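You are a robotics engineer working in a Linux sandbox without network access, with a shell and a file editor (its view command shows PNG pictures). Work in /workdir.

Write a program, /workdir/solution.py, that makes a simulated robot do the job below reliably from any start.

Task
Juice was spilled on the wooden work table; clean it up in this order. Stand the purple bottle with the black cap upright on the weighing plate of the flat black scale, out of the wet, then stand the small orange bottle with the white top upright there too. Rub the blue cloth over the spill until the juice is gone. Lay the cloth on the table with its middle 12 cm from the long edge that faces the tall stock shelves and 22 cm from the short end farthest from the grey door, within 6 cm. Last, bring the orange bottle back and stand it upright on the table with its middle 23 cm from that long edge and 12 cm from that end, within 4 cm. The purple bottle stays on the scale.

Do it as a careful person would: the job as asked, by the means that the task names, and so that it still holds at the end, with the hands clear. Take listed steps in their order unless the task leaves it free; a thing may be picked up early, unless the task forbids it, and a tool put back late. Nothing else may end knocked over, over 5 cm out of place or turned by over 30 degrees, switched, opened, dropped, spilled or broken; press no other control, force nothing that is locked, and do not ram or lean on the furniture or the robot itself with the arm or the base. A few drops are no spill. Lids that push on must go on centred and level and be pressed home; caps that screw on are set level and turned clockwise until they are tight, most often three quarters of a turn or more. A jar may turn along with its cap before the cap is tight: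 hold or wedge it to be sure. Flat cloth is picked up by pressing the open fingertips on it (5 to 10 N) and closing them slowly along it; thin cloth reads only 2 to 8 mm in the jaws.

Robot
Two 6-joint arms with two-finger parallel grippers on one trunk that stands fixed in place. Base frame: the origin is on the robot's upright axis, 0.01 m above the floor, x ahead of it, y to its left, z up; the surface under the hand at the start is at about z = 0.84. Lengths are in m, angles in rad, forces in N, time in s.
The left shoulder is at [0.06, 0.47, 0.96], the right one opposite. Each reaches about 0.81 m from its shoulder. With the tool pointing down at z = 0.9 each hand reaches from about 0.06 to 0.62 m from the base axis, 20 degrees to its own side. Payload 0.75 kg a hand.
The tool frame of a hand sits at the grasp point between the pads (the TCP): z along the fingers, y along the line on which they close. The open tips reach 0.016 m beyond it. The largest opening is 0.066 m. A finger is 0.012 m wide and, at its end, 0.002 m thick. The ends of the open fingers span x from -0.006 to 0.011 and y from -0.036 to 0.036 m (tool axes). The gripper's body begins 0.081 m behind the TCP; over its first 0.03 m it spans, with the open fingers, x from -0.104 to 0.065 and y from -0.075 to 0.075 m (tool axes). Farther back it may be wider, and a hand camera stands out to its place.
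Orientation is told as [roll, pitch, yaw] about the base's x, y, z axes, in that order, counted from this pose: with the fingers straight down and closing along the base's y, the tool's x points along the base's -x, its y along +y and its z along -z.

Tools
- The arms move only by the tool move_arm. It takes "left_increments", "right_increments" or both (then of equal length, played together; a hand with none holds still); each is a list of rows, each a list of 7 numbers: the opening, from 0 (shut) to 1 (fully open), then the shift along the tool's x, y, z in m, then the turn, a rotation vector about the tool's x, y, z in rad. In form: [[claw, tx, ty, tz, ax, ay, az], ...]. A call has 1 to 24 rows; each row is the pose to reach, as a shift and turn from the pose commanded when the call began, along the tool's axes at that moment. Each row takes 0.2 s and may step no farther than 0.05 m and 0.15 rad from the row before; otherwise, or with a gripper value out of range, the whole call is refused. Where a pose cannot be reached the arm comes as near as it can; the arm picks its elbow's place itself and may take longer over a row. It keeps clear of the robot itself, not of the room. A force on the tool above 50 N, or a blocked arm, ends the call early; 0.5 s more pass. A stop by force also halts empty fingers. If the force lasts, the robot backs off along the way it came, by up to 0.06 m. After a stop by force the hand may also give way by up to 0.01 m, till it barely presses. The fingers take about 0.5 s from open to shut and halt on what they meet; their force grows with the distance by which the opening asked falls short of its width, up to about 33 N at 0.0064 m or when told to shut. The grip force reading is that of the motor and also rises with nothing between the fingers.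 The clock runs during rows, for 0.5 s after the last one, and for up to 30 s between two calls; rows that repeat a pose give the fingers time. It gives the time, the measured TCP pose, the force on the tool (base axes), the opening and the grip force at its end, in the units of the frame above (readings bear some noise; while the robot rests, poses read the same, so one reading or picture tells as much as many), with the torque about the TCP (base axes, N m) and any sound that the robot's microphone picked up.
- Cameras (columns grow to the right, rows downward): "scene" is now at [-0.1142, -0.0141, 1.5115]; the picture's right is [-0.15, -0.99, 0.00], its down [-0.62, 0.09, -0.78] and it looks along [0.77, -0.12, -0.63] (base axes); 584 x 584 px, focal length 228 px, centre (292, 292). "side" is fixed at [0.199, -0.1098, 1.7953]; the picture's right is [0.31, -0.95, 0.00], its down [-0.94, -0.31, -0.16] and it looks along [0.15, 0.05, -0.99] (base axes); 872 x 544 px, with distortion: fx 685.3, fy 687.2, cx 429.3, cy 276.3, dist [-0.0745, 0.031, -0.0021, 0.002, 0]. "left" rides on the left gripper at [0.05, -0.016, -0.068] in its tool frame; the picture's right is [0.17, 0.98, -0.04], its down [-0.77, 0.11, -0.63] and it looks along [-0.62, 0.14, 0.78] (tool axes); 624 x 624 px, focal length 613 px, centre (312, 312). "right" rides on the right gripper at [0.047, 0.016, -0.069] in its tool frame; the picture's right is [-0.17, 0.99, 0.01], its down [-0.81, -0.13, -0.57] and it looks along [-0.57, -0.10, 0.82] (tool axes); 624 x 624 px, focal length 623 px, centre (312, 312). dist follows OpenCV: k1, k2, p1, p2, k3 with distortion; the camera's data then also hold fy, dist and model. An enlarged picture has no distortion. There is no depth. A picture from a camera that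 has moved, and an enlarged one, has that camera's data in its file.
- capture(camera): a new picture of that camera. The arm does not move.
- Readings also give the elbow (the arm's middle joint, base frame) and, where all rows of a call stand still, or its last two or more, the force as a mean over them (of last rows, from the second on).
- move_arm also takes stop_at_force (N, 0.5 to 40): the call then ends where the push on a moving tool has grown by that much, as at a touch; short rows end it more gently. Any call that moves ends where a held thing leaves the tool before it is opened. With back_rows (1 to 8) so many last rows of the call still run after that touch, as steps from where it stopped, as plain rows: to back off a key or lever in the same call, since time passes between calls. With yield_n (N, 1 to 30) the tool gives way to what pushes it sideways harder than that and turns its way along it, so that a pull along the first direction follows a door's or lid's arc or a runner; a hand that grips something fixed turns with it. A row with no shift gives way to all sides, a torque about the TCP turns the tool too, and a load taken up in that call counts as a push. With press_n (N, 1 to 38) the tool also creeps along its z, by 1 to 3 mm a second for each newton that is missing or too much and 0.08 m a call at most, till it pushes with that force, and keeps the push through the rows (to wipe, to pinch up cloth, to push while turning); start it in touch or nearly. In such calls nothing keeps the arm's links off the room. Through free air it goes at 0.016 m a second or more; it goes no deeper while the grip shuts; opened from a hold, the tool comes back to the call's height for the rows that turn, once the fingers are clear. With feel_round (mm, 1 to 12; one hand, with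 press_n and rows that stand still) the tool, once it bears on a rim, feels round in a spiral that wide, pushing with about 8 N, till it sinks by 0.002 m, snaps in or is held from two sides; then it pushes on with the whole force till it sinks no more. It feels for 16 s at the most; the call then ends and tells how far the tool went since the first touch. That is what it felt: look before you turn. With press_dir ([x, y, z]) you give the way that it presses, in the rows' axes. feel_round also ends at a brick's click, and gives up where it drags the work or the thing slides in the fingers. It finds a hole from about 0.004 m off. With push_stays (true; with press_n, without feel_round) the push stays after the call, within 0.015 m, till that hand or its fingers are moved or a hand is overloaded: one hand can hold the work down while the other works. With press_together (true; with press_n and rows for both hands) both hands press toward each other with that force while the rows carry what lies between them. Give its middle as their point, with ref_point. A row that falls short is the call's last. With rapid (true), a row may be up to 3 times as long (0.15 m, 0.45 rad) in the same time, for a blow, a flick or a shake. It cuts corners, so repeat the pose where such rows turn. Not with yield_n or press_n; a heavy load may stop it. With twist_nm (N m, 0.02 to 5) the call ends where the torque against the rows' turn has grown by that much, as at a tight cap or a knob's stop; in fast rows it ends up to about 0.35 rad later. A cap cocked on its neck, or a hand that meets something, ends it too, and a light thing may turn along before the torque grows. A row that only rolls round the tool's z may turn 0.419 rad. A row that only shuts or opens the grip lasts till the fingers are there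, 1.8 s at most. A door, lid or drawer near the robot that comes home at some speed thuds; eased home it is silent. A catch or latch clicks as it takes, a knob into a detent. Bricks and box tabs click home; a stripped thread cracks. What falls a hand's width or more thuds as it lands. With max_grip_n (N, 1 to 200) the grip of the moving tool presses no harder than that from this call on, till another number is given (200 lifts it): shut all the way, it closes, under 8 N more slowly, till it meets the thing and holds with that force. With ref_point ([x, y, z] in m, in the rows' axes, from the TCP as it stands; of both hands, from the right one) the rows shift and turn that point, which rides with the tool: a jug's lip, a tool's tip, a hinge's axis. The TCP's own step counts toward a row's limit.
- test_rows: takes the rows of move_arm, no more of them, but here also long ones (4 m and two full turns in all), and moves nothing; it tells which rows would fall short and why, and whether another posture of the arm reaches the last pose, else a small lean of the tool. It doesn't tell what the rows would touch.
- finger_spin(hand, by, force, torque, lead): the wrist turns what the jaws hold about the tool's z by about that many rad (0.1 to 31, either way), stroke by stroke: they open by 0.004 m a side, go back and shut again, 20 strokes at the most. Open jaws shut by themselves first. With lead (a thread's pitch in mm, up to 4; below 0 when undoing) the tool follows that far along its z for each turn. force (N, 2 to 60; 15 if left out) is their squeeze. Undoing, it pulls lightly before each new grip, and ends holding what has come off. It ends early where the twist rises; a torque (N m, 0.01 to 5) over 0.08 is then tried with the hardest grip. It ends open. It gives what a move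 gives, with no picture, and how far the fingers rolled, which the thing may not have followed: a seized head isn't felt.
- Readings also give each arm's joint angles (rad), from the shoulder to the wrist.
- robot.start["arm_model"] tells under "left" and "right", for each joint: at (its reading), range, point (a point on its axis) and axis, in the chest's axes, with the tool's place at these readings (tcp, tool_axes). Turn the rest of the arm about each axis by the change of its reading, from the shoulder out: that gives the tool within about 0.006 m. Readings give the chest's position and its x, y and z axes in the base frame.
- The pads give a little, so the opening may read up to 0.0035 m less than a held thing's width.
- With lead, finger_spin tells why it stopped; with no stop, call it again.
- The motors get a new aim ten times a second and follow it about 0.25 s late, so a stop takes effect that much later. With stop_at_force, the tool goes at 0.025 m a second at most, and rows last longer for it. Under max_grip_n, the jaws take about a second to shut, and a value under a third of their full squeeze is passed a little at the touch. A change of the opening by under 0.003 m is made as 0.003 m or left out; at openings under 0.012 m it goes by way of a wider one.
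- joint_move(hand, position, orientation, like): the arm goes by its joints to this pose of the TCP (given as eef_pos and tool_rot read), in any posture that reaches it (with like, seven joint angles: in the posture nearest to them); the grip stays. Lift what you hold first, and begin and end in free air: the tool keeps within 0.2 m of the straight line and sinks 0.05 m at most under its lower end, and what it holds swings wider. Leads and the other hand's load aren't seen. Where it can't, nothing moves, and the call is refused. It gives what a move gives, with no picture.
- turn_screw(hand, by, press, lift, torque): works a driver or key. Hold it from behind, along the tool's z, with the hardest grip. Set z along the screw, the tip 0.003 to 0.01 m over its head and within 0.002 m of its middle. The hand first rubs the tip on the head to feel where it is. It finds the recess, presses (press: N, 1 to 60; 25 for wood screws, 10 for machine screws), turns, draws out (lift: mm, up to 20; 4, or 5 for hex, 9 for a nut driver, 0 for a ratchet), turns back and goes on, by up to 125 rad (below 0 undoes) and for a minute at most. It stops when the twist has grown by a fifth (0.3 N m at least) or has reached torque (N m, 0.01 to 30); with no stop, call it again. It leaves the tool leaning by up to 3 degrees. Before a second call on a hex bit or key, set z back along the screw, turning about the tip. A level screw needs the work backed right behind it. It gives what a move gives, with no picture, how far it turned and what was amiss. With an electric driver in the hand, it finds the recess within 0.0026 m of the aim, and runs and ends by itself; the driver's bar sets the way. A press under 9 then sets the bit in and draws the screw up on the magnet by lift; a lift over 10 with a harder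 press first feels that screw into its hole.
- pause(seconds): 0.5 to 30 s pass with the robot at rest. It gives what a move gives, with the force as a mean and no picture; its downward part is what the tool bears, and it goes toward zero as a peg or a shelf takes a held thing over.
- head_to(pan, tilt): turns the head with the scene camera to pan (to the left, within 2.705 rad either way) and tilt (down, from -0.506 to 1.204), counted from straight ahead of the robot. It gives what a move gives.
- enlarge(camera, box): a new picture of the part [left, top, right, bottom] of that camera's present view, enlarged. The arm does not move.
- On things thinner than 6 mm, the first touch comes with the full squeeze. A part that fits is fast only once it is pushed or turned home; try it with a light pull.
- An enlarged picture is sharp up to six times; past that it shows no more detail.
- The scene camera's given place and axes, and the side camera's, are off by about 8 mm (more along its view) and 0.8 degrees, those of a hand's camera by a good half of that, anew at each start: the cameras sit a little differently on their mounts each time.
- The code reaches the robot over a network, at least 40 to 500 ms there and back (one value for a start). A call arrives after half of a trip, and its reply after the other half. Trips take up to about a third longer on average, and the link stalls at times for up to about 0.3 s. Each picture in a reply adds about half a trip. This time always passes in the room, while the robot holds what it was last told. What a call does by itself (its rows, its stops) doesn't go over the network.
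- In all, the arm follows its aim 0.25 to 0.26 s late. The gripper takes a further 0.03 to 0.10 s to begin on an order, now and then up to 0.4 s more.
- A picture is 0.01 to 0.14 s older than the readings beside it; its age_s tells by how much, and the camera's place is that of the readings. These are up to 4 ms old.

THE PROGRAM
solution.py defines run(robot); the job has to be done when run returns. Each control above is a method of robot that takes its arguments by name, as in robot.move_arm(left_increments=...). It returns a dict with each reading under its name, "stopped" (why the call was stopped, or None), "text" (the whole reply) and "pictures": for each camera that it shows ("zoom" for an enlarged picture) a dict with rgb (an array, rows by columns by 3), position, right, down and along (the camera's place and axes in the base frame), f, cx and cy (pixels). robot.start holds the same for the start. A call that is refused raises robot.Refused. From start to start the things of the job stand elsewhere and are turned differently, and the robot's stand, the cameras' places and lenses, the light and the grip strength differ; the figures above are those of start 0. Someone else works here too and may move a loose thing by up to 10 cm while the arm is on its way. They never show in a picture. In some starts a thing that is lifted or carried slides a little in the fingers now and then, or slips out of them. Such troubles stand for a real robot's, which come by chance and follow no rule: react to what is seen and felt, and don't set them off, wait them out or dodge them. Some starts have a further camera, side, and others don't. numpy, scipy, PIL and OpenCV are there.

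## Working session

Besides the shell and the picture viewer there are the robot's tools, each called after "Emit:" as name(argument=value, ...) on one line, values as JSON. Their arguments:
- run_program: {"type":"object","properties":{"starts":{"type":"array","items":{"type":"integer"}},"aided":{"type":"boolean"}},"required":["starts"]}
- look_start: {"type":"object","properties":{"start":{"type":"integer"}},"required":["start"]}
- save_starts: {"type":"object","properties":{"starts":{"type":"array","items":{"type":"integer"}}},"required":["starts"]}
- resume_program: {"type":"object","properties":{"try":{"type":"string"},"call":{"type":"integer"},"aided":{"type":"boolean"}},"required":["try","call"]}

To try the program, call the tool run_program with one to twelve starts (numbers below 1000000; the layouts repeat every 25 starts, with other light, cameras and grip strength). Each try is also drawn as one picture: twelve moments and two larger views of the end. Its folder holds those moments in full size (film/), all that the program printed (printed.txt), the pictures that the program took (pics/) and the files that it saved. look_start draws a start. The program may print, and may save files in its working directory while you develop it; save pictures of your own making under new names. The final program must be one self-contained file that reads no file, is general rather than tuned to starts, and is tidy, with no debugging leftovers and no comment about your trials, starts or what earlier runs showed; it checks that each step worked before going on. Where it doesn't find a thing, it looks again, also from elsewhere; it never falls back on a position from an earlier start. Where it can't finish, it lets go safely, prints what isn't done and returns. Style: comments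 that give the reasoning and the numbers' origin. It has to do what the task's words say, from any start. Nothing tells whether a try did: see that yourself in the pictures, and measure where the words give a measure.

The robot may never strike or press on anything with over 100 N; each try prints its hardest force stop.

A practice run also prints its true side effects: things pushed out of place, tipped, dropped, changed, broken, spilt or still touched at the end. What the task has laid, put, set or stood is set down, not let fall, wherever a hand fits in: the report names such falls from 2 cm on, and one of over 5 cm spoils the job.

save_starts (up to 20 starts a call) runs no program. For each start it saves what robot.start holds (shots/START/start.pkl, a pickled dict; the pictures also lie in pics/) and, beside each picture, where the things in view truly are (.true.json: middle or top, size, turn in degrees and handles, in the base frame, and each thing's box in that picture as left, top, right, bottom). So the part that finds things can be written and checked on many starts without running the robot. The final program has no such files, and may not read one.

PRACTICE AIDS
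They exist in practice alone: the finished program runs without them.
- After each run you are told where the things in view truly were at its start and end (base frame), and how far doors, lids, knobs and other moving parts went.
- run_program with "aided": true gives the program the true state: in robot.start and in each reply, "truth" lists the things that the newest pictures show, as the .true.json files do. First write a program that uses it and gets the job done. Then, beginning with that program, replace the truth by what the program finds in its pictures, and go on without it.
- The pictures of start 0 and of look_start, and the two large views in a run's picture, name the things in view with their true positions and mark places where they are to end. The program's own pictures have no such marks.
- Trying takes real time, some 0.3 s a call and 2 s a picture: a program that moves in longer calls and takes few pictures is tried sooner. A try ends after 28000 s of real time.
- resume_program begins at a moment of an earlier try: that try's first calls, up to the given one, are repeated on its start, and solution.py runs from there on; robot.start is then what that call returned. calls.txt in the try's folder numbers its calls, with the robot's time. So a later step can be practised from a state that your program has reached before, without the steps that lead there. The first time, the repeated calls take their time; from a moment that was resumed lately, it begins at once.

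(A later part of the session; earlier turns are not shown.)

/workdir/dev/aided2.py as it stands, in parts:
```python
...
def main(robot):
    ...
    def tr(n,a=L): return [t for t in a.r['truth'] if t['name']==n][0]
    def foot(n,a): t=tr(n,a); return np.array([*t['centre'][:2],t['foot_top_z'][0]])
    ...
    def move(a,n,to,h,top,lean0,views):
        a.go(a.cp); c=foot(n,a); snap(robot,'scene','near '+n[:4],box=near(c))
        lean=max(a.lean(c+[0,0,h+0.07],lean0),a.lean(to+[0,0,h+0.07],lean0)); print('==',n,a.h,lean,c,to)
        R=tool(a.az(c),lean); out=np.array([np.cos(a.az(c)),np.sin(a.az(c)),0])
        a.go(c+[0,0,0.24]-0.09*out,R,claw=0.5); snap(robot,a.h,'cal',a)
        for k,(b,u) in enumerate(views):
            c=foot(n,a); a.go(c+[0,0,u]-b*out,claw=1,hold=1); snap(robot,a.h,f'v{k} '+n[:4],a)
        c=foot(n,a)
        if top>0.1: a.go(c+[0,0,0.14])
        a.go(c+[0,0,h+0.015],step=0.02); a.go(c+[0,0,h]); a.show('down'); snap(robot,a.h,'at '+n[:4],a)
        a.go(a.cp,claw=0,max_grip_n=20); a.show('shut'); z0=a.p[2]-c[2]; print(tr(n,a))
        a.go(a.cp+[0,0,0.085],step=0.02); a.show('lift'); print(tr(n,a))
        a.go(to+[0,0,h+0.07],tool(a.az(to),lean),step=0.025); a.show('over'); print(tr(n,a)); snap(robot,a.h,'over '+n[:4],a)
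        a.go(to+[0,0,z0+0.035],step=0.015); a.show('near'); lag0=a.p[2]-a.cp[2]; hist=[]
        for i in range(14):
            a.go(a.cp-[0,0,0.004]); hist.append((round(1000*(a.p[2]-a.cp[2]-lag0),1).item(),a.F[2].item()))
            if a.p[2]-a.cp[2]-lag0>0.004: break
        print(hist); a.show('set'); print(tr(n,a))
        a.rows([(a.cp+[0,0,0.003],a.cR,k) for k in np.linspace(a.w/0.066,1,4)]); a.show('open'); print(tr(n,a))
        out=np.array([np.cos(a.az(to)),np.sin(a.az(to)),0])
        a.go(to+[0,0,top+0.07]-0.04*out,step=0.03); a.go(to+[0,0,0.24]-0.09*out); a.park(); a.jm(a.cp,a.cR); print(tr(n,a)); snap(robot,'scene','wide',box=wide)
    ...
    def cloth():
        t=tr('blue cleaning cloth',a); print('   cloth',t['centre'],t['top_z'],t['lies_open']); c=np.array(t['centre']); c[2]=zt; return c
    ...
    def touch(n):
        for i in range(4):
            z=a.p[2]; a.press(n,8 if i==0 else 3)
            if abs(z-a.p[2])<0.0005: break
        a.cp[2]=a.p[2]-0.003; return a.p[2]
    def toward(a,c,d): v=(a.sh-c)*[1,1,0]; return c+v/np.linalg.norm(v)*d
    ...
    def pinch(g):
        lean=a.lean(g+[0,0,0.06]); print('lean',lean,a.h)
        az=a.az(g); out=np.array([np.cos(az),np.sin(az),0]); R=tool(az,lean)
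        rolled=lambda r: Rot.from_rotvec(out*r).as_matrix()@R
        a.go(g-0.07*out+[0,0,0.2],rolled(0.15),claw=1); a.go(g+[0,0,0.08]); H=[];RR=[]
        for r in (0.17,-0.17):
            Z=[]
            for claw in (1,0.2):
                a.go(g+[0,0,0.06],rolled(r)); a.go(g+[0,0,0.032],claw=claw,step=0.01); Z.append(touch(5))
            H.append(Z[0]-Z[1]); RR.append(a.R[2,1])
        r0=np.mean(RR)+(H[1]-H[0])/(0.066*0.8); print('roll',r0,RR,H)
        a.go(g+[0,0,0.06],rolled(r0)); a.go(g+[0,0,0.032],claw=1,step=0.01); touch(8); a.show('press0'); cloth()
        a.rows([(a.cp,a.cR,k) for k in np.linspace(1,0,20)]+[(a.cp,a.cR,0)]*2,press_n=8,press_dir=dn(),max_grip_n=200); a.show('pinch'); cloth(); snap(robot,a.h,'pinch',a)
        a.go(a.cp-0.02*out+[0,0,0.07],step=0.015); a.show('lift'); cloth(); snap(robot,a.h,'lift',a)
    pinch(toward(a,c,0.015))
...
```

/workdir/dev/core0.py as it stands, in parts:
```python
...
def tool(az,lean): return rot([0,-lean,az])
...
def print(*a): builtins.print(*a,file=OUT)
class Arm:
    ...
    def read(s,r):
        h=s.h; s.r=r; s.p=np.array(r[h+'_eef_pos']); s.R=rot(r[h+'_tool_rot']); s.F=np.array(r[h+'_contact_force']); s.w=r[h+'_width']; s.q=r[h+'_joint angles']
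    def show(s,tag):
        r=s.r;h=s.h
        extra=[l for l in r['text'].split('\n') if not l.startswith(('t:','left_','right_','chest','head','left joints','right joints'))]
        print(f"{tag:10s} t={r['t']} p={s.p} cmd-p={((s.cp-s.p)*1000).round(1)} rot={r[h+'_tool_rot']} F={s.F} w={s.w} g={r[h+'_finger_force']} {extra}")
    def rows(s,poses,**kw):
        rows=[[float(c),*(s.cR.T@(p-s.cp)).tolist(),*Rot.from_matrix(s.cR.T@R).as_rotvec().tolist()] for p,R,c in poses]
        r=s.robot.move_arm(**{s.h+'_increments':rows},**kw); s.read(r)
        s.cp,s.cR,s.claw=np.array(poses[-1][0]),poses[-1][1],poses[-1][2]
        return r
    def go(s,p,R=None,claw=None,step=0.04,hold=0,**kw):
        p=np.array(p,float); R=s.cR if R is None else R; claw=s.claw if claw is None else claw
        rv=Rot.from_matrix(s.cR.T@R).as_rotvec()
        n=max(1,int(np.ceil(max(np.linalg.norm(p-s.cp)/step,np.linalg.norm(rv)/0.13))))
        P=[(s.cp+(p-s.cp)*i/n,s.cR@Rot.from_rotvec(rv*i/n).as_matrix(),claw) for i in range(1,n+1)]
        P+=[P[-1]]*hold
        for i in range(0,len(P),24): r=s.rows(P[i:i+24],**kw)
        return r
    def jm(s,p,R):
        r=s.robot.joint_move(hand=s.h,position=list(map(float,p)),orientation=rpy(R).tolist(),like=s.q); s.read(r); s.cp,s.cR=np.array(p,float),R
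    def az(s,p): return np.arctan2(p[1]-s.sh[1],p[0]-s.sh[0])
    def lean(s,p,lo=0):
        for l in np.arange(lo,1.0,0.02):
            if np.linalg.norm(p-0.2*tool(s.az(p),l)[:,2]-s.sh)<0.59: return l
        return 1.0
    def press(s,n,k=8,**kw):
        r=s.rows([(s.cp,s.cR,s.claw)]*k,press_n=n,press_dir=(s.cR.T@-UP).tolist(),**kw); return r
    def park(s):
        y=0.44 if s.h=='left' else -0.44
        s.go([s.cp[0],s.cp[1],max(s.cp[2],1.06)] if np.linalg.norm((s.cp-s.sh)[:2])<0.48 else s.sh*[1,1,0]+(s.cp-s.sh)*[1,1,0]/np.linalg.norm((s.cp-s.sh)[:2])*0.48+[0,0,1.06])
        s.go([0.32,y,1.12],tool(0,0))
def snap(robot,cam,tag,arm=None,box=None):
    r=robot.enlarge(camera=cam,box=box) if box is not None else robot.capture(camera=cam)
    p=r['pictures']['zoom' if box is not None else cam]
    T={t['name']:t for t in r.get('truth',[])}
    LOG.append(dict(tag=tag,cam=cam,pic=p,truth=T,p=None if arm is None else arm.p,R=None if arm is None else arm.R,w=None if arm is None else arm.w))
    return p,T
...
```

View /workdir/dev/o.png

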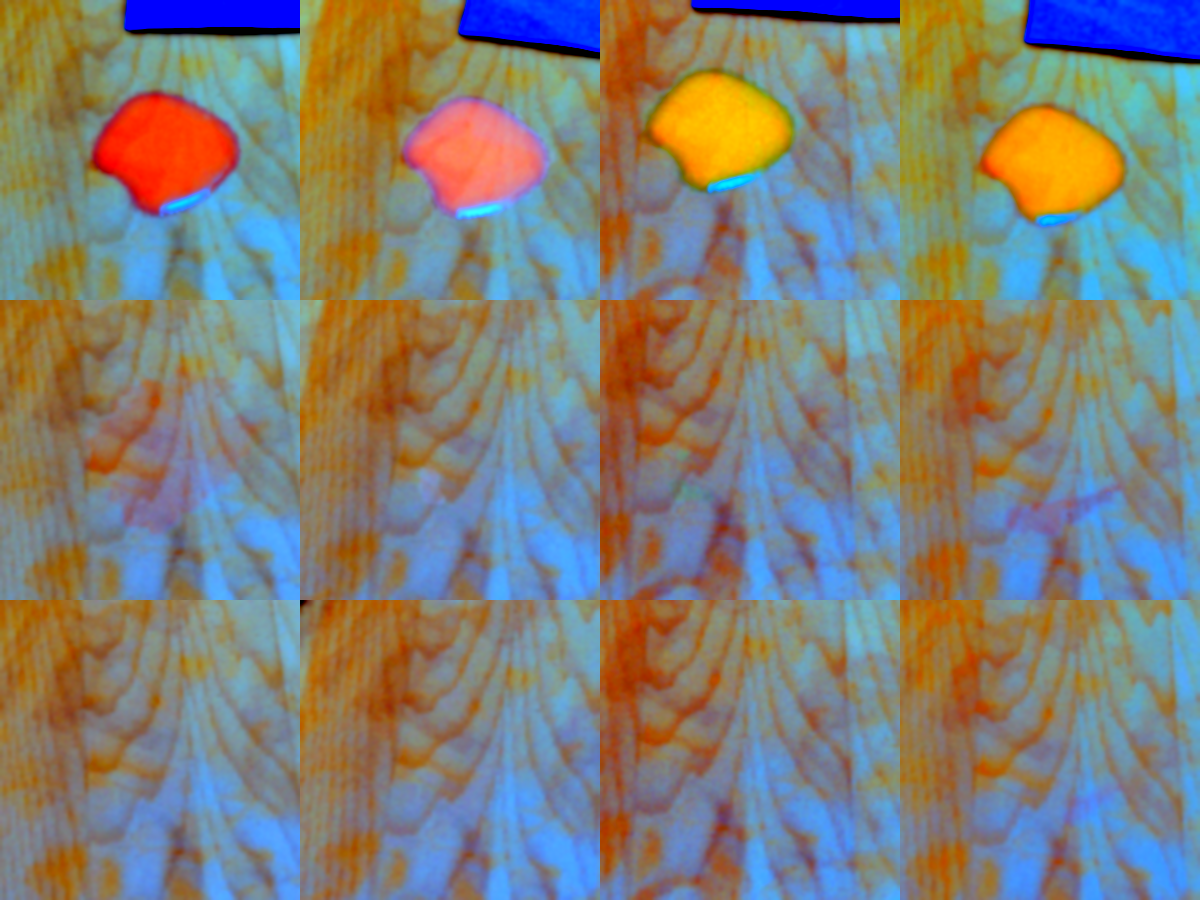

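```bash
cd /workdir; python3 - <<'E'
s=open('dev/core0.py').read()
s=s.replace("""poses[-1][1],poses[-1][2]
""","""poses[-1][1],poses[-1][2]
        if r['stopped']: s.cp,s.cR=s.p.copy(),s.R.copy(); print('STOP',r['stopped'])
""")
open('dev/core0.py','w').write(s)
s=open('dev/aided2.py').read()
a=s.index("        a.go(a.cp+[0,0,0.085],step=0.02); a.show('lift')"); b=s.index("        a.rows([(a.cp+[0,0,0.003]")
s=s[:a]+"""        a.go([a.cp[0],a.cp[1],max(c[2],to[2])+z0+0.048],step=0.02); a.show('lift'); print(tr(n,a)); snap(robot,'scene','held',a,box=wide)
        a.go([to[0],to[1],a.cp[2]],tool(a.az(to),lean),step=0.025); a.show('over'); print(tr(n,a)); snap(robot,a.h,'over '+n[:4],a); snap(robot,'scene','held',a,box=wide)
        hist=[]
        for i in range(6):
            z=a.p[2]; a.press(4,8 if i==0 else 3); hist.append((round(1000*(a.p[2]-z),1).item(),a.F[2].item()))
            if abs(z-a.p[2])<0.0005: break
        a.cp[2]=a.p[2]-0.003
        print(hist); a.show('set'); print(tr(n,a))
"""+s[b:]
s=s.replace("c=foot(n,a); a.go(c+[0,0,u]","c=foot(n,a); print('view',c); a.go(c+[0,0,u]").replace("        if top>0.1: a.go","        print('view',c)\n        if top>0.1: a.go")
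a=s.index("        a.go(a.cp-0.02*out+[0,0,0.07]")
s=s[:a]+"""        if a.r['stopped']: a.rows([(a.cp,a.cR,k) for k in np.linspace(a.w/0.066,0,6)]+[(a.cp,a.cR,0)]*2,press_n=8,press_dir=dn()); a.show('pinch2')
        a.go(a.cp+[0,0,0.04],step=0.015); a.show('lift'); cloth()
    pinch(toward(a,c,0.015))
    if a.w<0.0008: pinch(toward(a,cloth(),0.03))
    if a.w<0.0008: return
    R=tool(a.az(spill),a.lean(spill+[0.03,-0.04,0.03]))
    for k in range(2):
        a.go(spill+[0,0,0.055],R,step=0.02); touch(4); a.show('press'); cloth()
        p0=a.cp.copy(); W=[]
        for i,u in enumerate(np.linspace(-0.036,0.036,5)):
            for v in (-0.04,0.04)[::1 if i%2 else -1]: W.append([u,v,0] if k==0 else [v,u,0])
        W=np.array([[0,0,0]]+W+[[0,0,0]]); d=np.r_[0,np.cumsum(np.linalg.norm(np.diff(W,axis=0),axis=1))]; t=np.arange(0.01,d[-1],0.011)
        W=np.stack([np.interp(t,d,W[:,i]) for i in range(3)],1)
        for i in range(0,len(W),24):
            a.rows([(p0+w,a.cR,0) for w in W[i:i+24]],press_n=4,press_dir=dn()); a.show('rub'); cloth()
            if a.r['stopped']: break
        a.go(a.cp+[0,0,0.04],step=0.02); g=tp(0.11,0.22); a.go(g+[0,0,0.055],step=0.025); a.jm(a.cp,a.cR); a.show('aside'); cloth(); snap(robot,'scene','crub',box=near(spill,0.15))
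    full=int(round(pan[0]*1000))%2; print('FULL',full)
    if full:
        a.go(g+[0,0,0.14],step=0.02); cloth(); snap(robot,'scene','chang',box=box); a.go(g+[0,0,0.04],step=0.008); cloth()
    touch(4); a.show('lay'); cloth(); snap(robot,'scene','clay',box=box); a.rows([(a.cp,a.cR,k) for k in np.linspace(0.1,0.8,10)],press_n=3,press_dir=dn()); cloth(); a.go(a.cp+[0,0,0.06],step=0.02); a.go(a.cp+[-0.04,0.03,0.1]); cloth(); a.park()
    snap(robot,'scene','spill2',box=near(spill,0.15)); snap(robot,'scene','wide',box=wide)
    move(Rr,'guest shampoo bottle',tp(0.23,0.12),0.029,0.085,0.35,VO)
"""
open('dev/aided3.py','w').write(s)
E
cat dev/core0.py dev/aided3.py > solution.py; python3 -m py_compile solution.py
```

```text
(no output)
```

Emit:
run_program(starts=[4,7,8,9,28,31,37,39], aided=true)

```text
start 4: the program ran to its end; ended at 282 s after 188 calls; force stops 0; side effects: none; picture: runs/009_start4/film.png
truly, at the start (base frame, m): talc bottle middle [0.281, 0.047, 0.905], turned -82.0 degrees; table scale pan top [0.389, -0.267, 0.865], turned -179.0 degrees; guest shampoo bottle middle [0.337, 0.287, 0.884], turned 142.0 degrees; blue cleaning cloth middle [0.54, -0.028, 0.848], its own corners [[0.616, 0.048, 0.848], [0.469, 0.048, 0.848], [0.465, -0.099, 0.848], [0.613, -0.099, 0.848]], 100% lying open; work table top [1.207, 0.188, 0.847], turned -178.0 degrees; talc cap middle [0.281, 0.047, 0.957], turned -82.0 degrees; guest shampoo flip top middle [0.337, 0.288, 0.925], turned to -0.0 degrees (shut 0.0, open 150.0); table scale tare button middle [0.332, -0.164, 0.866], slid to -0.0 (shut 0.0, open 0.002); table scale middle [0.388, -0.249, 0.856], turned -179.0 degrees; plasters drawer middle [0.577, 0.165, 0.721],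 slid to 0.0 (shut 0.0, open 0.272)
truly, at the end (base frame, m): talc bottle middle [0.423, -0.292, 0.923], turned -121.0 degrees; table scale pan top [0.389, -0.267, 0.865], turned -179.0 degrees; guest shampoo bottle middle [0.383, 0.067, 0.884], turned 123.0 degrees; blue cleaning cloth middle [0.467, 0.197, 0.853], its own corners [[0.519, 0.255, 0.848], [0.414, 0.25, 0.848], [0.419, 0.211, 0.848], [0.5, 0.123, 0.848]], 59% lying open; work table top [1.207, 0.188, 0.847], turned -178.0 degrees; talc cap middle [0.423, -0.292, 0.975], turned -121.0 degrees; table scale middle [0.388, -0.249, 0.856], turned -179.0 degrees; table scale tare button middle [0.332, -0.164, 0.866], slid to -0.0 (shut 0.0, open 0.002); guest shampoo flip top middle [0.384, 0.068, 0.925], turned to -0.0 degrees (shut 0.0, open 150.0)
truly, parts that move: guest shampoo flip top turns from 0 (shut) to 150 (open) degrees: -0 at the start, -0 to -0 on the way, -0 at the end; table scale tare button slides from 0 (shut) to 2 (open) mm: -0 at the start, -0 to -0 on the way, -0 at the end; plasters drawer slides from 0 (shut) to 272 (open) mm: 0 at the start, 0 to 0 on the way, 0 at the end; water softener tap turns from 0 (shut) to 90 (open) degrees: 0 at the start, 0 to 0 on the way, 0 at the end

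start 7: the program ran to its end; ended at 273 s after 190 calls; force stops 0; side effects: none; picture: runs/009_start7/film.png
truly, at the start (base frame, m): talc bottle middle [0.433, -0.058, 0.903], turned 110.0 degrees; table scale pan top [0.392, -0.273, 0.863], turned -176.0 degrees; guest shampoo bottle middle [0.301, 0.191, 0.882], turned 171.0 degrees; blue cleaning cloth middle [0.544, -0.024, 0.846], its own corners [[0.622, 0.05, 0.846], [0.475, 0.053, 0.846], [0.468, -0.094, 0.846], [0.615, -0.097, 0.846]], 100% lying open; work table top [1.215, 0.179, 0.845], turned -180.0 degrees; guest shampoo flip top middle [0.302, 0.192, 0.924], turned to -0.0 degrees (shut 0.0, open 150.0); talc cap middle [0.433, -0.058, 0.955], turned 110.0 degrees; table scale tare button middle [0.33, -0.172, 0.864], slid to -0.0 (shut 0.0, open 0.002); table scale middle [0.391, -0.255, 0.854], turned -176.0 degrees; water softener tap middle [0.748, -0.193, 1.08], turned to 0.0 degrees (shut 0.0, open 90.0)
truly, at the end (base frame, m): talc bottle middle [0.426, -0.296, 0.921], turned 88.0 degrees; table scale pan top [0.392, -0.273, 0.863], turned -176.0 degrees; guest shampoo bottle middle [0.387, 0.086, 0.882], turned 161.0 degrees; blue cleaning cloth middle [0.472, 0.213, 0.852], its own corners [[0.459, 0.231, 0.846], [0.457, 0.277, 0.846], [0.394, 0.197, 0.846], [0.526, 0.156, 0.846]], 54% lying open; work table top [1.215, 0.179, 0.845], turned -180.0 degrees; talc cap middle [0.426, -0.296, 0.973], turned 88.0 degrees; table scale middle [0.391, -0.255, 0.854], turned -176.0 degrees; table scale tare button middle [0.33, -0.172, 0.864], slid to -0.0 (shut 0.0, open 0.002); guest shampoo flip top middle [0.387, 0.087, 0.924], turned to -0.0 degrees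 (shut 0.0, open 150.0)
truly, parts that move: guest shampoo flip top turns from 0 (shut) to 150 (open) degrees: -0 at the start, -0 to -0 on the way, -0 at the end; table scale tare button slides from 0 (shut) to 2 (open) mm: -0 at the start, -0 to -0 on the way, -0 at the end; water softener tap turns from 0 (shut) to 90 (open) degrees: 0 at the start, 0 to 0 on the way, 0 at the end; plasters drawer slides from 0 (shut) to 272 (open) mm: 0 at the start, 0 to 0 on the way, 0 at the end

start 8: the program ran to its end; ended at 280 s after 213 calls; force stops 0; side effects: none; picture: runs/009_start8/film.png
truly, at the start (base frame, m): talc bottle middle [0.298, 0.043, 0.903], turned 2.0 degrees; table scale pan top [0.38, -0.247, 0.863], turned 180.0 degrees; guest shampoo bottle middle [0.385, 0.248, 0.881], turned 65.0 degrees; blue cleaning cloth middle [0.541, -0.024, 0.845], its own corners [[0.621, 0.047, 0.845], [0.474, 0.055, 0.845], [0.462, -0.092, 0.845], [0.61, -0.1, 0.845]], 100% lying open; work table top [1.218, 0.156, 0.845], turned 178.0 degrees; talc cap middle [0.298, 0.043, 0.955], turned 2.0 degrees; table scale tare button middle [0.325, -0.143, 0.864], slid to -0.0 (shut 0.0, open 0.002); guest shampoo flip top middle [0.386, 0.248, 0.923], turned to -0.0 degrees (shut 0.0, open 150.0); table scale middle [0.38, -0.229, 0.854], turned 180.0 degrees
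truly, at the end (base frame, m): talc bottle middle [0.414, -0.272, 0.921], turned -37.0 degrees; table scale pan top [0.38, -0.247, 0.863], turned 180.0 degrees; guest shampoo bottle middle [0.39, 0.093, 0.881], turned 37.0 degrees; blue cleaning cloth middle [0.463, 0.199, 0.852], its own corners [[0.509, 0.24, 0.845], [0.455, 0.258, 0.845], [0.413, 0.189, 0.845], [0.468, 0.127, 0.845]], 44% lying open; work table top [1.218, 0.156, 0.845], turned 178.0 degrees; talc cap middle [0.414, -0.272, 0.973], turned -37.0 degrees; table scale middle [0.38, -0.229, 0.854], turned 180.0 degrees; table scale tare button middle [0.325, -0.143, 0.864], slid to -0.0 (shut 0.0, open 0.002); guest shampoo flip top middle [0.39, 0.092, 0.923], turned to -0.0 degrees (shut 0.0, open 150.0)
truly, parts that move: table scale tare button slides from 0 (shut) to 2 (open) mm: -0 at the start, -0 to -0 on the way, -0 at the end; guest shampoo flip top turns from 0 (shut) to 150 (open) degrees: -0 at the start, -0 to -0 on the way, -0 at the end; water softener tap turns from 0 (shut) to 90 (open) degrees: 0 at the start, 0 to 0 on the way, 0 at the end; plasters drawer slides from 0 (shut) to 272 (open) mm: 0 at the start, 0 to 0 on the way, 0 at the end

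start 9: the program ran to its end; ended at 274 s after 201 calls; force stops 0; side effects: none; picture: runs/009_start9/film.png
truly, at the start (base frame, m): talc bottle middle [0.443, -0.096, 0.913], turned -120.0 degrees; table scale pan top [0.43, -0.288, 0.873], turned 171.0 degrees; guest shampoo bottle middle [0.569, 0.11, 0.892], turned 51.0 degrees; blue cleaning cloth middle [0.612, -0.081, 0.856], its own corners [[0.698, -0.016, 0.856], [0.552, 0.003, 0.856], [0.528, -0.142, 0.856], [0.675, -0.162, 0.856]], 100% lying open; work table top [1.302, 0.044, 0.855], turned 174.0 degrees; talc cap middle [0.443, -0.096, 0.965], turned -120.0 degrees; table scale tare button middle [0.392, -0.176, 0.874], slid to -0.0 (shut 0.0, open 0.002); table scale middle [0.433, -0.27, 0.864], turned 171.0 degrees; guest shampoo flip top middle [0.569, 0.109, 0.934], turned to -0.0 degrees (shut 0.0, open 150.0)
truly, at the end (base frame, m): talc bottle middle [0.462, -0.313, 0.931], turned -143.0 degrees; table scale pan top [0.43, -0.288, 0.873], turned 171.0 degrees; guest shampoo bottle middle [0.466, 0.045, 0.892], turned 33.0 degrees; blue cleaning cloth middle [0.579, 0.136, 0.858], its own corners [[0.657, 0.175, 0.856], [0.52, 0.183, 0.856], [0.503, 0.13, 0.856], [0.609, 0.049, 0.856]], 75% lying open; work table top [1.302, 0.044, 0.855], turned 174.0 degrees; talc cap middle [0.462, -0.313, 0.983], turned -143.0 degrees; table scale middle [0.433, -0.27, 0.864], turned 171.0 degrees; table scale tare button middle [0.392, -0.176, 0.874], slid to -0.0 (shut 0.0, open 0.002)
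truly, parts that move: table scale tare button slides from 0 (shut) to 2 (open) mm: -0 at the start, -0 to -0 on the way, -0 at the end; guest shampoo flip top turns from 0 (shut) to 150 (open) degrees: -0 at the start, -0 to -0 on the way, -0 at the end; water softener tap turns from 0 (shut) to 90 (open) degrees: 0 at the start, 0 to 0 on the way, 0 at the end

start 28: the program ran to its end; ended at 236 s after 191 calls; force stops 0; side effects: none; picture: runs/009_start28/film.png
truly, at the start (base frame, m): talc bottle middle [0.306, 0.005, 0.914], turned -107.0 degrees; table scale pan top [0.404, -0.221, 0.874], turned 178.0 degrees; guest shampoo bottle middle [0.36, 0.28, 0.893], turned 155.0 degrees; blue cleaning cloth middle [0.546, 0.03, 0.857], its own corners [[0.623, 0.105, 0.857], [0.476, 0.106, 0.857], [0.471, -0.041, 0.857], [0.619, -0.042, 0.857]], 100% lying open; work table top [1.214, 0.243, 0.856], turned -179.0 degrees; talc cap middle [0.306, 0.005, 0.966], turned -107.0 degrees; guest shampoo flip top middle [0.361, 0.281, 0.935], turned to -0.0 degrees (shut 0.0, open 150.0); table scale tare button middle [0.353, -0.114, 0.875], slid to -0.0 (shut 0.0, open 0.002); table scale middle [0.404, -0.203, 0.865], turned 178.0 degrees
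truly, at the end (base frame, m): talc bottle middle [0.435, -0.244, 0.932], turned -139.0 degrees; table scale pan top [0.404, -0.221, 0.874], turned 178.0 degrees; guest shampoo bottle middle [0.387, 0.14, 0.893], turned 130.0 degrees; blue cleaning cloth middle [0.471, 0.259, 0.864], its own corners [[0.481, 0.314, 0.857], [0.44, 0.271, 0.876], [0.403, 0.252, 0.857], [0.495, 0.211, 0.857]], 43% lying open; work table top [1.214, 0.243, 0.856], turned -179.0 degrees; talc cap middle [0.435, -0.244, 0.984], turned -139.0 degrees; guest shampoo flip top middle [0.388, 0.141, 0.935], turned to -0.0 degrees (shut 0.0, open 150.0); table scale middle [0.404, -0.203, 0.865], turned 178.0 degrees; table scale tare button middle [0.353, -0.114, 0.875], slid to -0.0 (shut 0.0, open 0.002)
truly, parts that move: guest shampoo flip top turns from 0 (shut) to 150 (open) degrees: -0 at the start, -0 to -0 on the way, -0 at the end; table scale tare button slides from 0 (shut) to 2 (open) mm: -0 at the start, -0 to -0 on the way, -0 at the end; water softener tap turns from 0 (shut) to 90 (open) degrees: 0 at the start, 0 to 0 on the way, 0 at the end; plasters drawer slides from 0 (shut) to 272 (open) mm: 0 at the start, 0 to 0 on the way, 0 at the end

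start 31: the program ran to its end; ended at 349 s after 225 calls; force stops 0; side effects: none; picture: runs/009_start31/film.png
truly, at the start (base frame, m): talc bottle middle [0.453, -0.085, 0.908], turned -44.0 degrees; table scale pan top [0.426, -0.268, 0.868], turned -178.0 degrees; guest shampoo bottle middle [0.519, 0.127, 0.887], turned -108.0 degrees; blue cleaning cloth middle [0.582, -0.054, 0.851], its own corners [[0.664, 0.015, 0.851], [0.518, 0.026, 0.851], [0.503, -0.12, 0.851], [0.65, -0.131, 0.851]], 100% lying open; work table top [1.263, 0.112, 0.85], turned 177.0 degrees; talc cap middle [0.453, -0.085, 0.96], turned -44.0 degrees; table scale tare button middle [0.367, -0.166, 0.869], slid to -0.0 (shut 0.0, open 0.002); guest shampoo flip top middle [0.518, 0.127, 0.929], turned to -0.0 degrees (shut 0.0, open 150.0); table scale middle [0.426, -0.25, 0.859], turned -178.0 degrees
truly, at the end (base frame, m): talc bottle middle [0.456, -0.292, 0.926], turned -64.0 degrees; table scale pan top [0.426, -0.268, 0.868], turned -178.0 degrees; guest shampoo bottle middle [0.429, 0.07, 0.887], turned -128.0 degrees; blue cleaning cloth middle [0.522, 0.134, 0.856], its own corners [[0.553, 0.068, 0.851], [0.558, 0.17, 0.851], [0.463, 0.174, 0.851], [0.515, 0.069, 0.851]], 41% lying open; work table top [1.263, 0.112, 0.85], turned 177.0 degrees; talc cap middle [0.456, -0.292, 0.978], turned -64.0 degrees; table scale middle [0.426, -0.25, 0.859], turned -178.0 degrees; table scale tare button middle [0.367, -0.166, 0.869], slid to -0.0 (shut 0.0, open 0.002); guest shampoo flip top middle [0.428, 0.07, 0.929], turned to -0.0 degrees (shut 0.0, open 150.0)
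truly, parts that move: table scale tare button slides from 0 (shut) to 2 (open) mm: -0 at the start, -0 to -0 on the way, -0 at the end; guest shampoo flip top turns from 0 (shut) to 150 (open) degrees: -0 at the start, -0 to -0 on the way, -0 at the end; water softener tap turns from 0 (shut) to 90 (open) degrees: 0 at the start, 0 to 0 on the way, 0 at the end

start 37: the program ran to its end; ended at 338 s after 200 calls; force stops 0; side effects: none; picture: runs/009_start37/film.png
truly, at the start (base frame, m): talc bottle middle [0.417, -0.082, 0.917], turned -57.0 degrees; table scale pan top [0.388, -0.256, 0.877], turned -178.0 degrees; guest shampoo bottle middle [0.424, 0.185, 0.896], turned -161.0 degrees; blue cleaning cloth middle [0.555, -0.03, 0.86], its own corners [[0.638, 0.04, 0.86], [0.491, 0.051, 0.86], [0.475, -0.095, 0.86], [0.622, -0.107, 0.86]], 100% lying open; work table top [1.237, 0.134, 0.859], turned 177.0 degrees; guest shampoo flip top middle [0.424, 0.186, 0.937], turned to -0.0 degrees (shut 0.0, open 150.0); talc cap middle [0.417, -0.082, 0.969], turned -57.0 degrees; table scale tare button middle [0.329, -0.154, 0.878], slid to -0.0 (shut 0.0, open 0.002); table scale middle [0.387, -0.238, 0.868], turned -178.0 degrees
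truly, at the end (base frame, m): talc bottle middle [0.421, -0.278, 0.935], turned -77.0 degrees; table scale pan top [0.388, -0.256, 0.877], turned -178.0 degrees; guest shampoo bottle middle [0.401, 0.094, 0.896], turned 179.0 degrees; blue cleaning cloth middle [0.493, 0.194, 0.865], its own corners [[0.586, 0.202, 0.86], [0.456, 0.237, 0.878], [0.429, 0.237, 0.86], [0.473, 0.115, 0.86]], 63% lying open; work table top [1.237, 0.134, 0.859], turned 177.0 degrees; talc cap middle [0.421, -0.278, 0.987], turned -77.0 degrees; table scale middle [0.387, -0.238, 0.868], turned -178.0 degrees; table scale tare button middle [0.329, -0.154, 0.878], slid to -0.0 (shut 0.0, open 0.002); guest shampoo flip top middle [0.401, 0.095, 0.937], turned to -0.0 degrees (shut 0.0, open 150.0)
truly, parts that move: guest shampoo flip top turns from 0 (shut) to 150 (open) degrees: -0 at the start, -0 to -0 on the way, -0 at the end; table scale tare button slides from 0 (shut) to 2 (open) mm: -0 at the start, -0 to -0 on the way, -0 at the end; water softener tap turns from 0 (shut) to 90 (open) degrees: 0 at the start, 0 to 0 on the way, 0 at the end

start 39: the program ran to its end; ended at 297 s after 199 calls; force stops 0; side effects: none; picture: runs/009_start39/film.png
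truly, at the start (base frame, m): talc bottle middle [0.328, -0.087, 0.903], turned 98.0 degrees; table scale pan top [0.399, -0.271, 0.863], turned -176.0 degrees; guest shampoo bottle middle [0.322, 0.27, 0.882], turned 87.0 degrees; blue cleaning cloth middle [0.545, -0.044, 0.846], its own corners [[0.622, 0.031, 0.846], [0.475, 0.032, 0.846], [0.47, -0.115, 0.846], [0.617, -0.116, 0.846]], 100% lying open; work table top [1.213, 0.169, 0.846], turned -179.0 degrees; talc cap middle [0.328, -0.087, 0.955], turned 98.0 degrees; guest shampoo flip top middle [0.323, 0.27, 0.924], turned to -0.0 degrees (shut 0.0, open 150.0); table scale tare button middle [0.337, -0.171, 0.865], slid to -0.0 (shut 0.0, open 0.002); table scale middle [0.398, -0.253, 0.854], turned -176.0 degrees; plasters drawer middle [0.583, 0.149, 0.72], slid to 0.0 (shut 0.0, open 0.272)
truly, at the end (base frame, m): talc bottle middle [0.43, -0.294, 0.921], turned 67.0 degrees; table scale pan top [0.399, -0.271, 0.863], turned -176.0 degrees; guest shampoo bottle middle [0.384, 0.059, 0.882], turned 69.0 degrees; blue cleaning cloth middle [0.479, 0.191, 0.854], its own corners [[0.513, 0.215, 0.846], [0.429, 0.245, 0.846], [0.421, 0.219, 0.846], [0.498, 0.112, 0.852]], 60% lying open; work table top [1.213, 0.169, 0.846], turned -179.0 degrees; talc cap middle [0.43, -0.294, 0.973], turned 67.0 degrees; table scale middle [0.398, -0.253, 0.854], turned -176.0 degrees; table scale tare button middle [0.337, -0.171, 0.865], slid to -0.0 (shut 0.0, open 0.002); guest shampoo flip top middle [0.385, 0.058, 0.924], turned to -0.0 degrees (shut 0.0, open 150.0)
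truly, parts that move: guest shampoo flip top turns from 0 (shut) to 150 (open) degrees: -0 at the start, -0 to -0 on the way, -0 at the end; table scale tare button slides from 0 (shut) to 2 (open) mm: -0 at the start, -0 to -0 on the way, -0 at the end; plasters drawer slides from 0 (shut) to 272 (open) mm: 0 at the start, 0 to 0 on the way, 0 at the end; water softener tap turns from 0 (shut) to 90 (open) degrees: 0 at the start, 0 to 0 on the way, 0 at the end
```

```bash
cd /workdir; python3 - <<'E'
import glob,re
for d in sorted(glob.glob('runs/009_*')):
    L=open(d+'/out.txt').read().split('\n')
    o=[];last=None
    for i,l in enumerate(L):
        if l.startswith('   cloth'): o.append((L[i-1].split()[0][:5] if 'cloth' not in L[i-1] else '')+':'+l.split()[-1][1:])
        if l.startswith('FULL'): o.append(l)
        if l.startswith('roll'): o.append('roll%.3f'%float(l.split()[1]))
        if l.startswith('lean'): o.append(l[:9])
        if l.startswith('STOP'): o.append('STOP '+L[i+1][:6]+l[36:60])
        if l.startswith('=='): last=None
        if l.startswith('view'):
            if last and last!=l: o.append('MOVED '+last+l)
            last=l
    print(d[5:],' '.join(o)); print('    ',' '.join(l for l in L if l.startswith('[(')).replace(', ',','))
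E
```

```text
009_start28 {'nam:.0 lean 0.36 roll0.113 press:.0 pinch:.68 lift:.7 press:.51 rub:.56 rub:.46 rub:.49 aside:.47 press:.31 rub:.28 rub:.28 rub:.3 aside:.41 FULL 0 lay:.38 :.42 :.43
     [(-12.4,1.9),(-4.5,3.6),(-4.8,3.4),(-3.8,5.3),(-2.8,10.5),(0.0,6.7)] [(-18.2,6.0),(-8.1,6.1),(-7.9,6.0),(-4.8,7.5),(0.0,8.3)] [(-7.5,5.1),(-6.5,5.8),(-4.0,6.4),(-4.5,5.5),(-4.2,6.2),(-4.0,5.9)] [(-19.1,4.0),(-7.5,5.0),(-9.3,4.3),(-5.9,5.8),(-9.4,4.5),(-2.4,8.2)]
009_start31 {'nam:.0 slid:.93 :.91 lean 0.18 roll-0.016 press:.91 pinch:.73 lift:.77 :.77 lean 0.12 roll-0.037 press:.77 STOP pinch the held thing left the  pinch:.58 lift:.6 press:.55 rub:.61 rub:.57 rub:.61 aside:.57 press:.3 rub:.33 rub:.3 rub:.31 aside:.36 FULL 0 lay:.38 :.4 :.41
     [(-12.3,1.5),(-3.8,2.6),(-3.7,5.5),(-6.2,5.5),(-6.7,5.2),(-0.4,13.3)] [(-19.5,4.2),(-8.6,5.6),(-7.3,4.4),(-2.1,14.2),(0.0,4.2)] [(-7.0,6.6),(-5.7,6.2),(-3.5,5.6),(-4.9,6.8),(-4.5,5.8),(-4.0,5.9)] [(-23.6,5.4),(-6.6,3.4),(-6.5,4.1),(-7.2,4.7),(-9.5,7.0),(0.0,11.2)]
009_start37 {'nam:.0 slid:.98 :.97 lean 0.16 roll-0.022 press:.99 STOP pinch the held thing left the  pinch:.69 lift:.72 press:.73 rub:.72 rub:.72 rub:.75 aside:.66 press:.4 rub:.4 rub:.39 rub:.4 aside:.44 FULL 0 lay:.42 :.61 :.63
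     [(-10.9,2.7),(-4.4,3.8),(-3.9,4.8),(-4.5,6.1),(-6.2,6.0),(-3.1,10.0)] [(-19.2,6.4),(-7.0,6.0),(-7.7,5.9),(-2.9,12.6),(0.0,6.9)] [(-7.9,5.6),(-5.0,7.5),(-6.1,7.4),(-3.6,6.8),(-4.3,7.4),(-4.1,7.3)] [(-17.9,6.0),(-10.2,5.6),(-6.1,6.9),(-8.6,5.2),(-7.8,7.3),(-1.7,9.4)]
009_start39 {'nam:.0 slid:.0 :.0 lean 0.14 roll-0.034 press:.0 pinch:.69 lift:.72 press:.76 rub:.73 rub:.71 rub:.73 aside:.71 press:.37 rub:.36 rub:.36 rub:.38 aside:.6 FULL 1 FULL:.4 :.42 lay:.49 :.56 :.6
     [(-9.9,2.9),(-3.4,3.5),(-3.5,5.8),(-6.6,6.3),(-6.0,5.2),(-2.7,10.0)] [(-19.5,5.3),(-7.2,5.8),(-8.8,5.9),(-2.7,12.9),(0.0,7.1)] [(-6.1,7.1),(-5.7,6.9),(-6.3,7.5),(-3.6,5.8),(-3.9,6.8),(-3.1,7.3)] [(-12.9,15.2),(0.0,7.0)]
009_start4 {'nam:.0 lean 0.52 roll0.015 press:.0 pinch:.61 lift:.71 press:.59 rub:.68 rub:.58 rub:.64 aside:.63 press:.5 rub:.54 rub:.52 rub:.53 aside:.66 FULL 1 FULL:.34 :.37 lay:.38 :.6 :.59
     [(-8.9,2.2),(-3.4,4.0),(-4.4,5.5),(-4.9,4.9),(-4.1,4.4),(-4.7,5.2)] [(-17.9,5.8),(-8.3,5.5),(-8.1,6.1),(-3.4,10.9),(0.0,8.8)] [(-7.4,6.2),(-5.3,5.6),(-4.3,5.8),(-4.0,5.9),(-3.9,6.3),(-4.6,5.3)] [(-20.9,5.0),(-0.2,11.8)]
009_start7 {'nam:.0 lean 0.52 roll0.032 press:.0 pinch:.65 lift:.71 press:.64 rub:.59 rub:.56 rub:.62 aside:.59 press:.4 rub:.41 rub:.41 rub:.41 aside:.44 FULL 0 lay:.46 :.54 :.54
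     [(-9.6,2.4),(-3.9,3.1),(-3.9,4.2),(-4.2,4.1),(-4.9,4.7),(-2.1,10.8)] [(-17.9,5.8),(-8.2,5.8),(-7.6,5.7),(-3.8,8.1),(0.0,8.3)] [(-5.9,6.0),(-3.5,6.9),(-5.1,7.1),(-5.2,6.8),(-3.3,5.8),(-5.1,6.4)] [(-20.3,4.4),(-7.4,6.4),(-8.2,6.0),(-7.3,5.1),(-8.7,5.0),(-4.4,8.1)]
009_start8 {'nam:.0 lean 0.52 roll-0.058 press:.0 pinch:.59 lift:.72 :.72 lean 0.46 roll-0.053 press:.85 pinch:.61 lift:.59 press:.58 rub:.54 rub:.54 rub:.51 aside:.48 press:.39 rub:.35 rub:.37 rub:.38 aside:.41 FULL 0 lay:.44 :.45 :.44
     [(-9.9,3.1),(-2.7,3.2),(-3.2,5.4),(-6.0,5.8),(-4.2,5.7),(-5.0,5.2)] [(-19.5,4.4),(-8.3,4.8),(-7.7,5.2),(-1.8,10.3),(0.0,7.9)] [(-6.0,5.8),(-5.5,7.8),(-3.6,6.7),(-4.7,5.9),(-4.2,7.9),(-4.1,6.9)] [(-17.8,4.6),(-8.3,6.2),(-8.1,5.5),(-8.0,5.5),(-0.4,10.3)]
009_start9 {'nam:.0 slid:.83 :.81 lean 0.18 roll0.032 press:.8 STOP pinch he held thing left the t pinch:.74 lift:.57 press:.56 rub:.56 rub:.56 rub:.56 aside:.59 press:.44 rub:.48 rub:.44 rub:.49 aside:.5 FULL 0 lay:.59 :.74 :.75
     [(-12.6,2.6),(-3.9,3.7),(-3.5,4.4),(-4.8,5.3),(-4.8,11.7),(0.0,6.6)] [(-17.3,4.9),(-9.7,4.8),(-6.7,4.6),(-0.8,8.9),(0.0,6.7)] [(-6.7,6.7),(-3.8,7.3),(-4.5,6.3),(-5.1,7.3),(-3.7,6.7),(-4.4,6.7)] [(-20.1,5.9),(-8.2,6.3),(-7.4,5.6),(-8.9,5.2),(-6.7,5.6),(-1.2,13.4)]
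```

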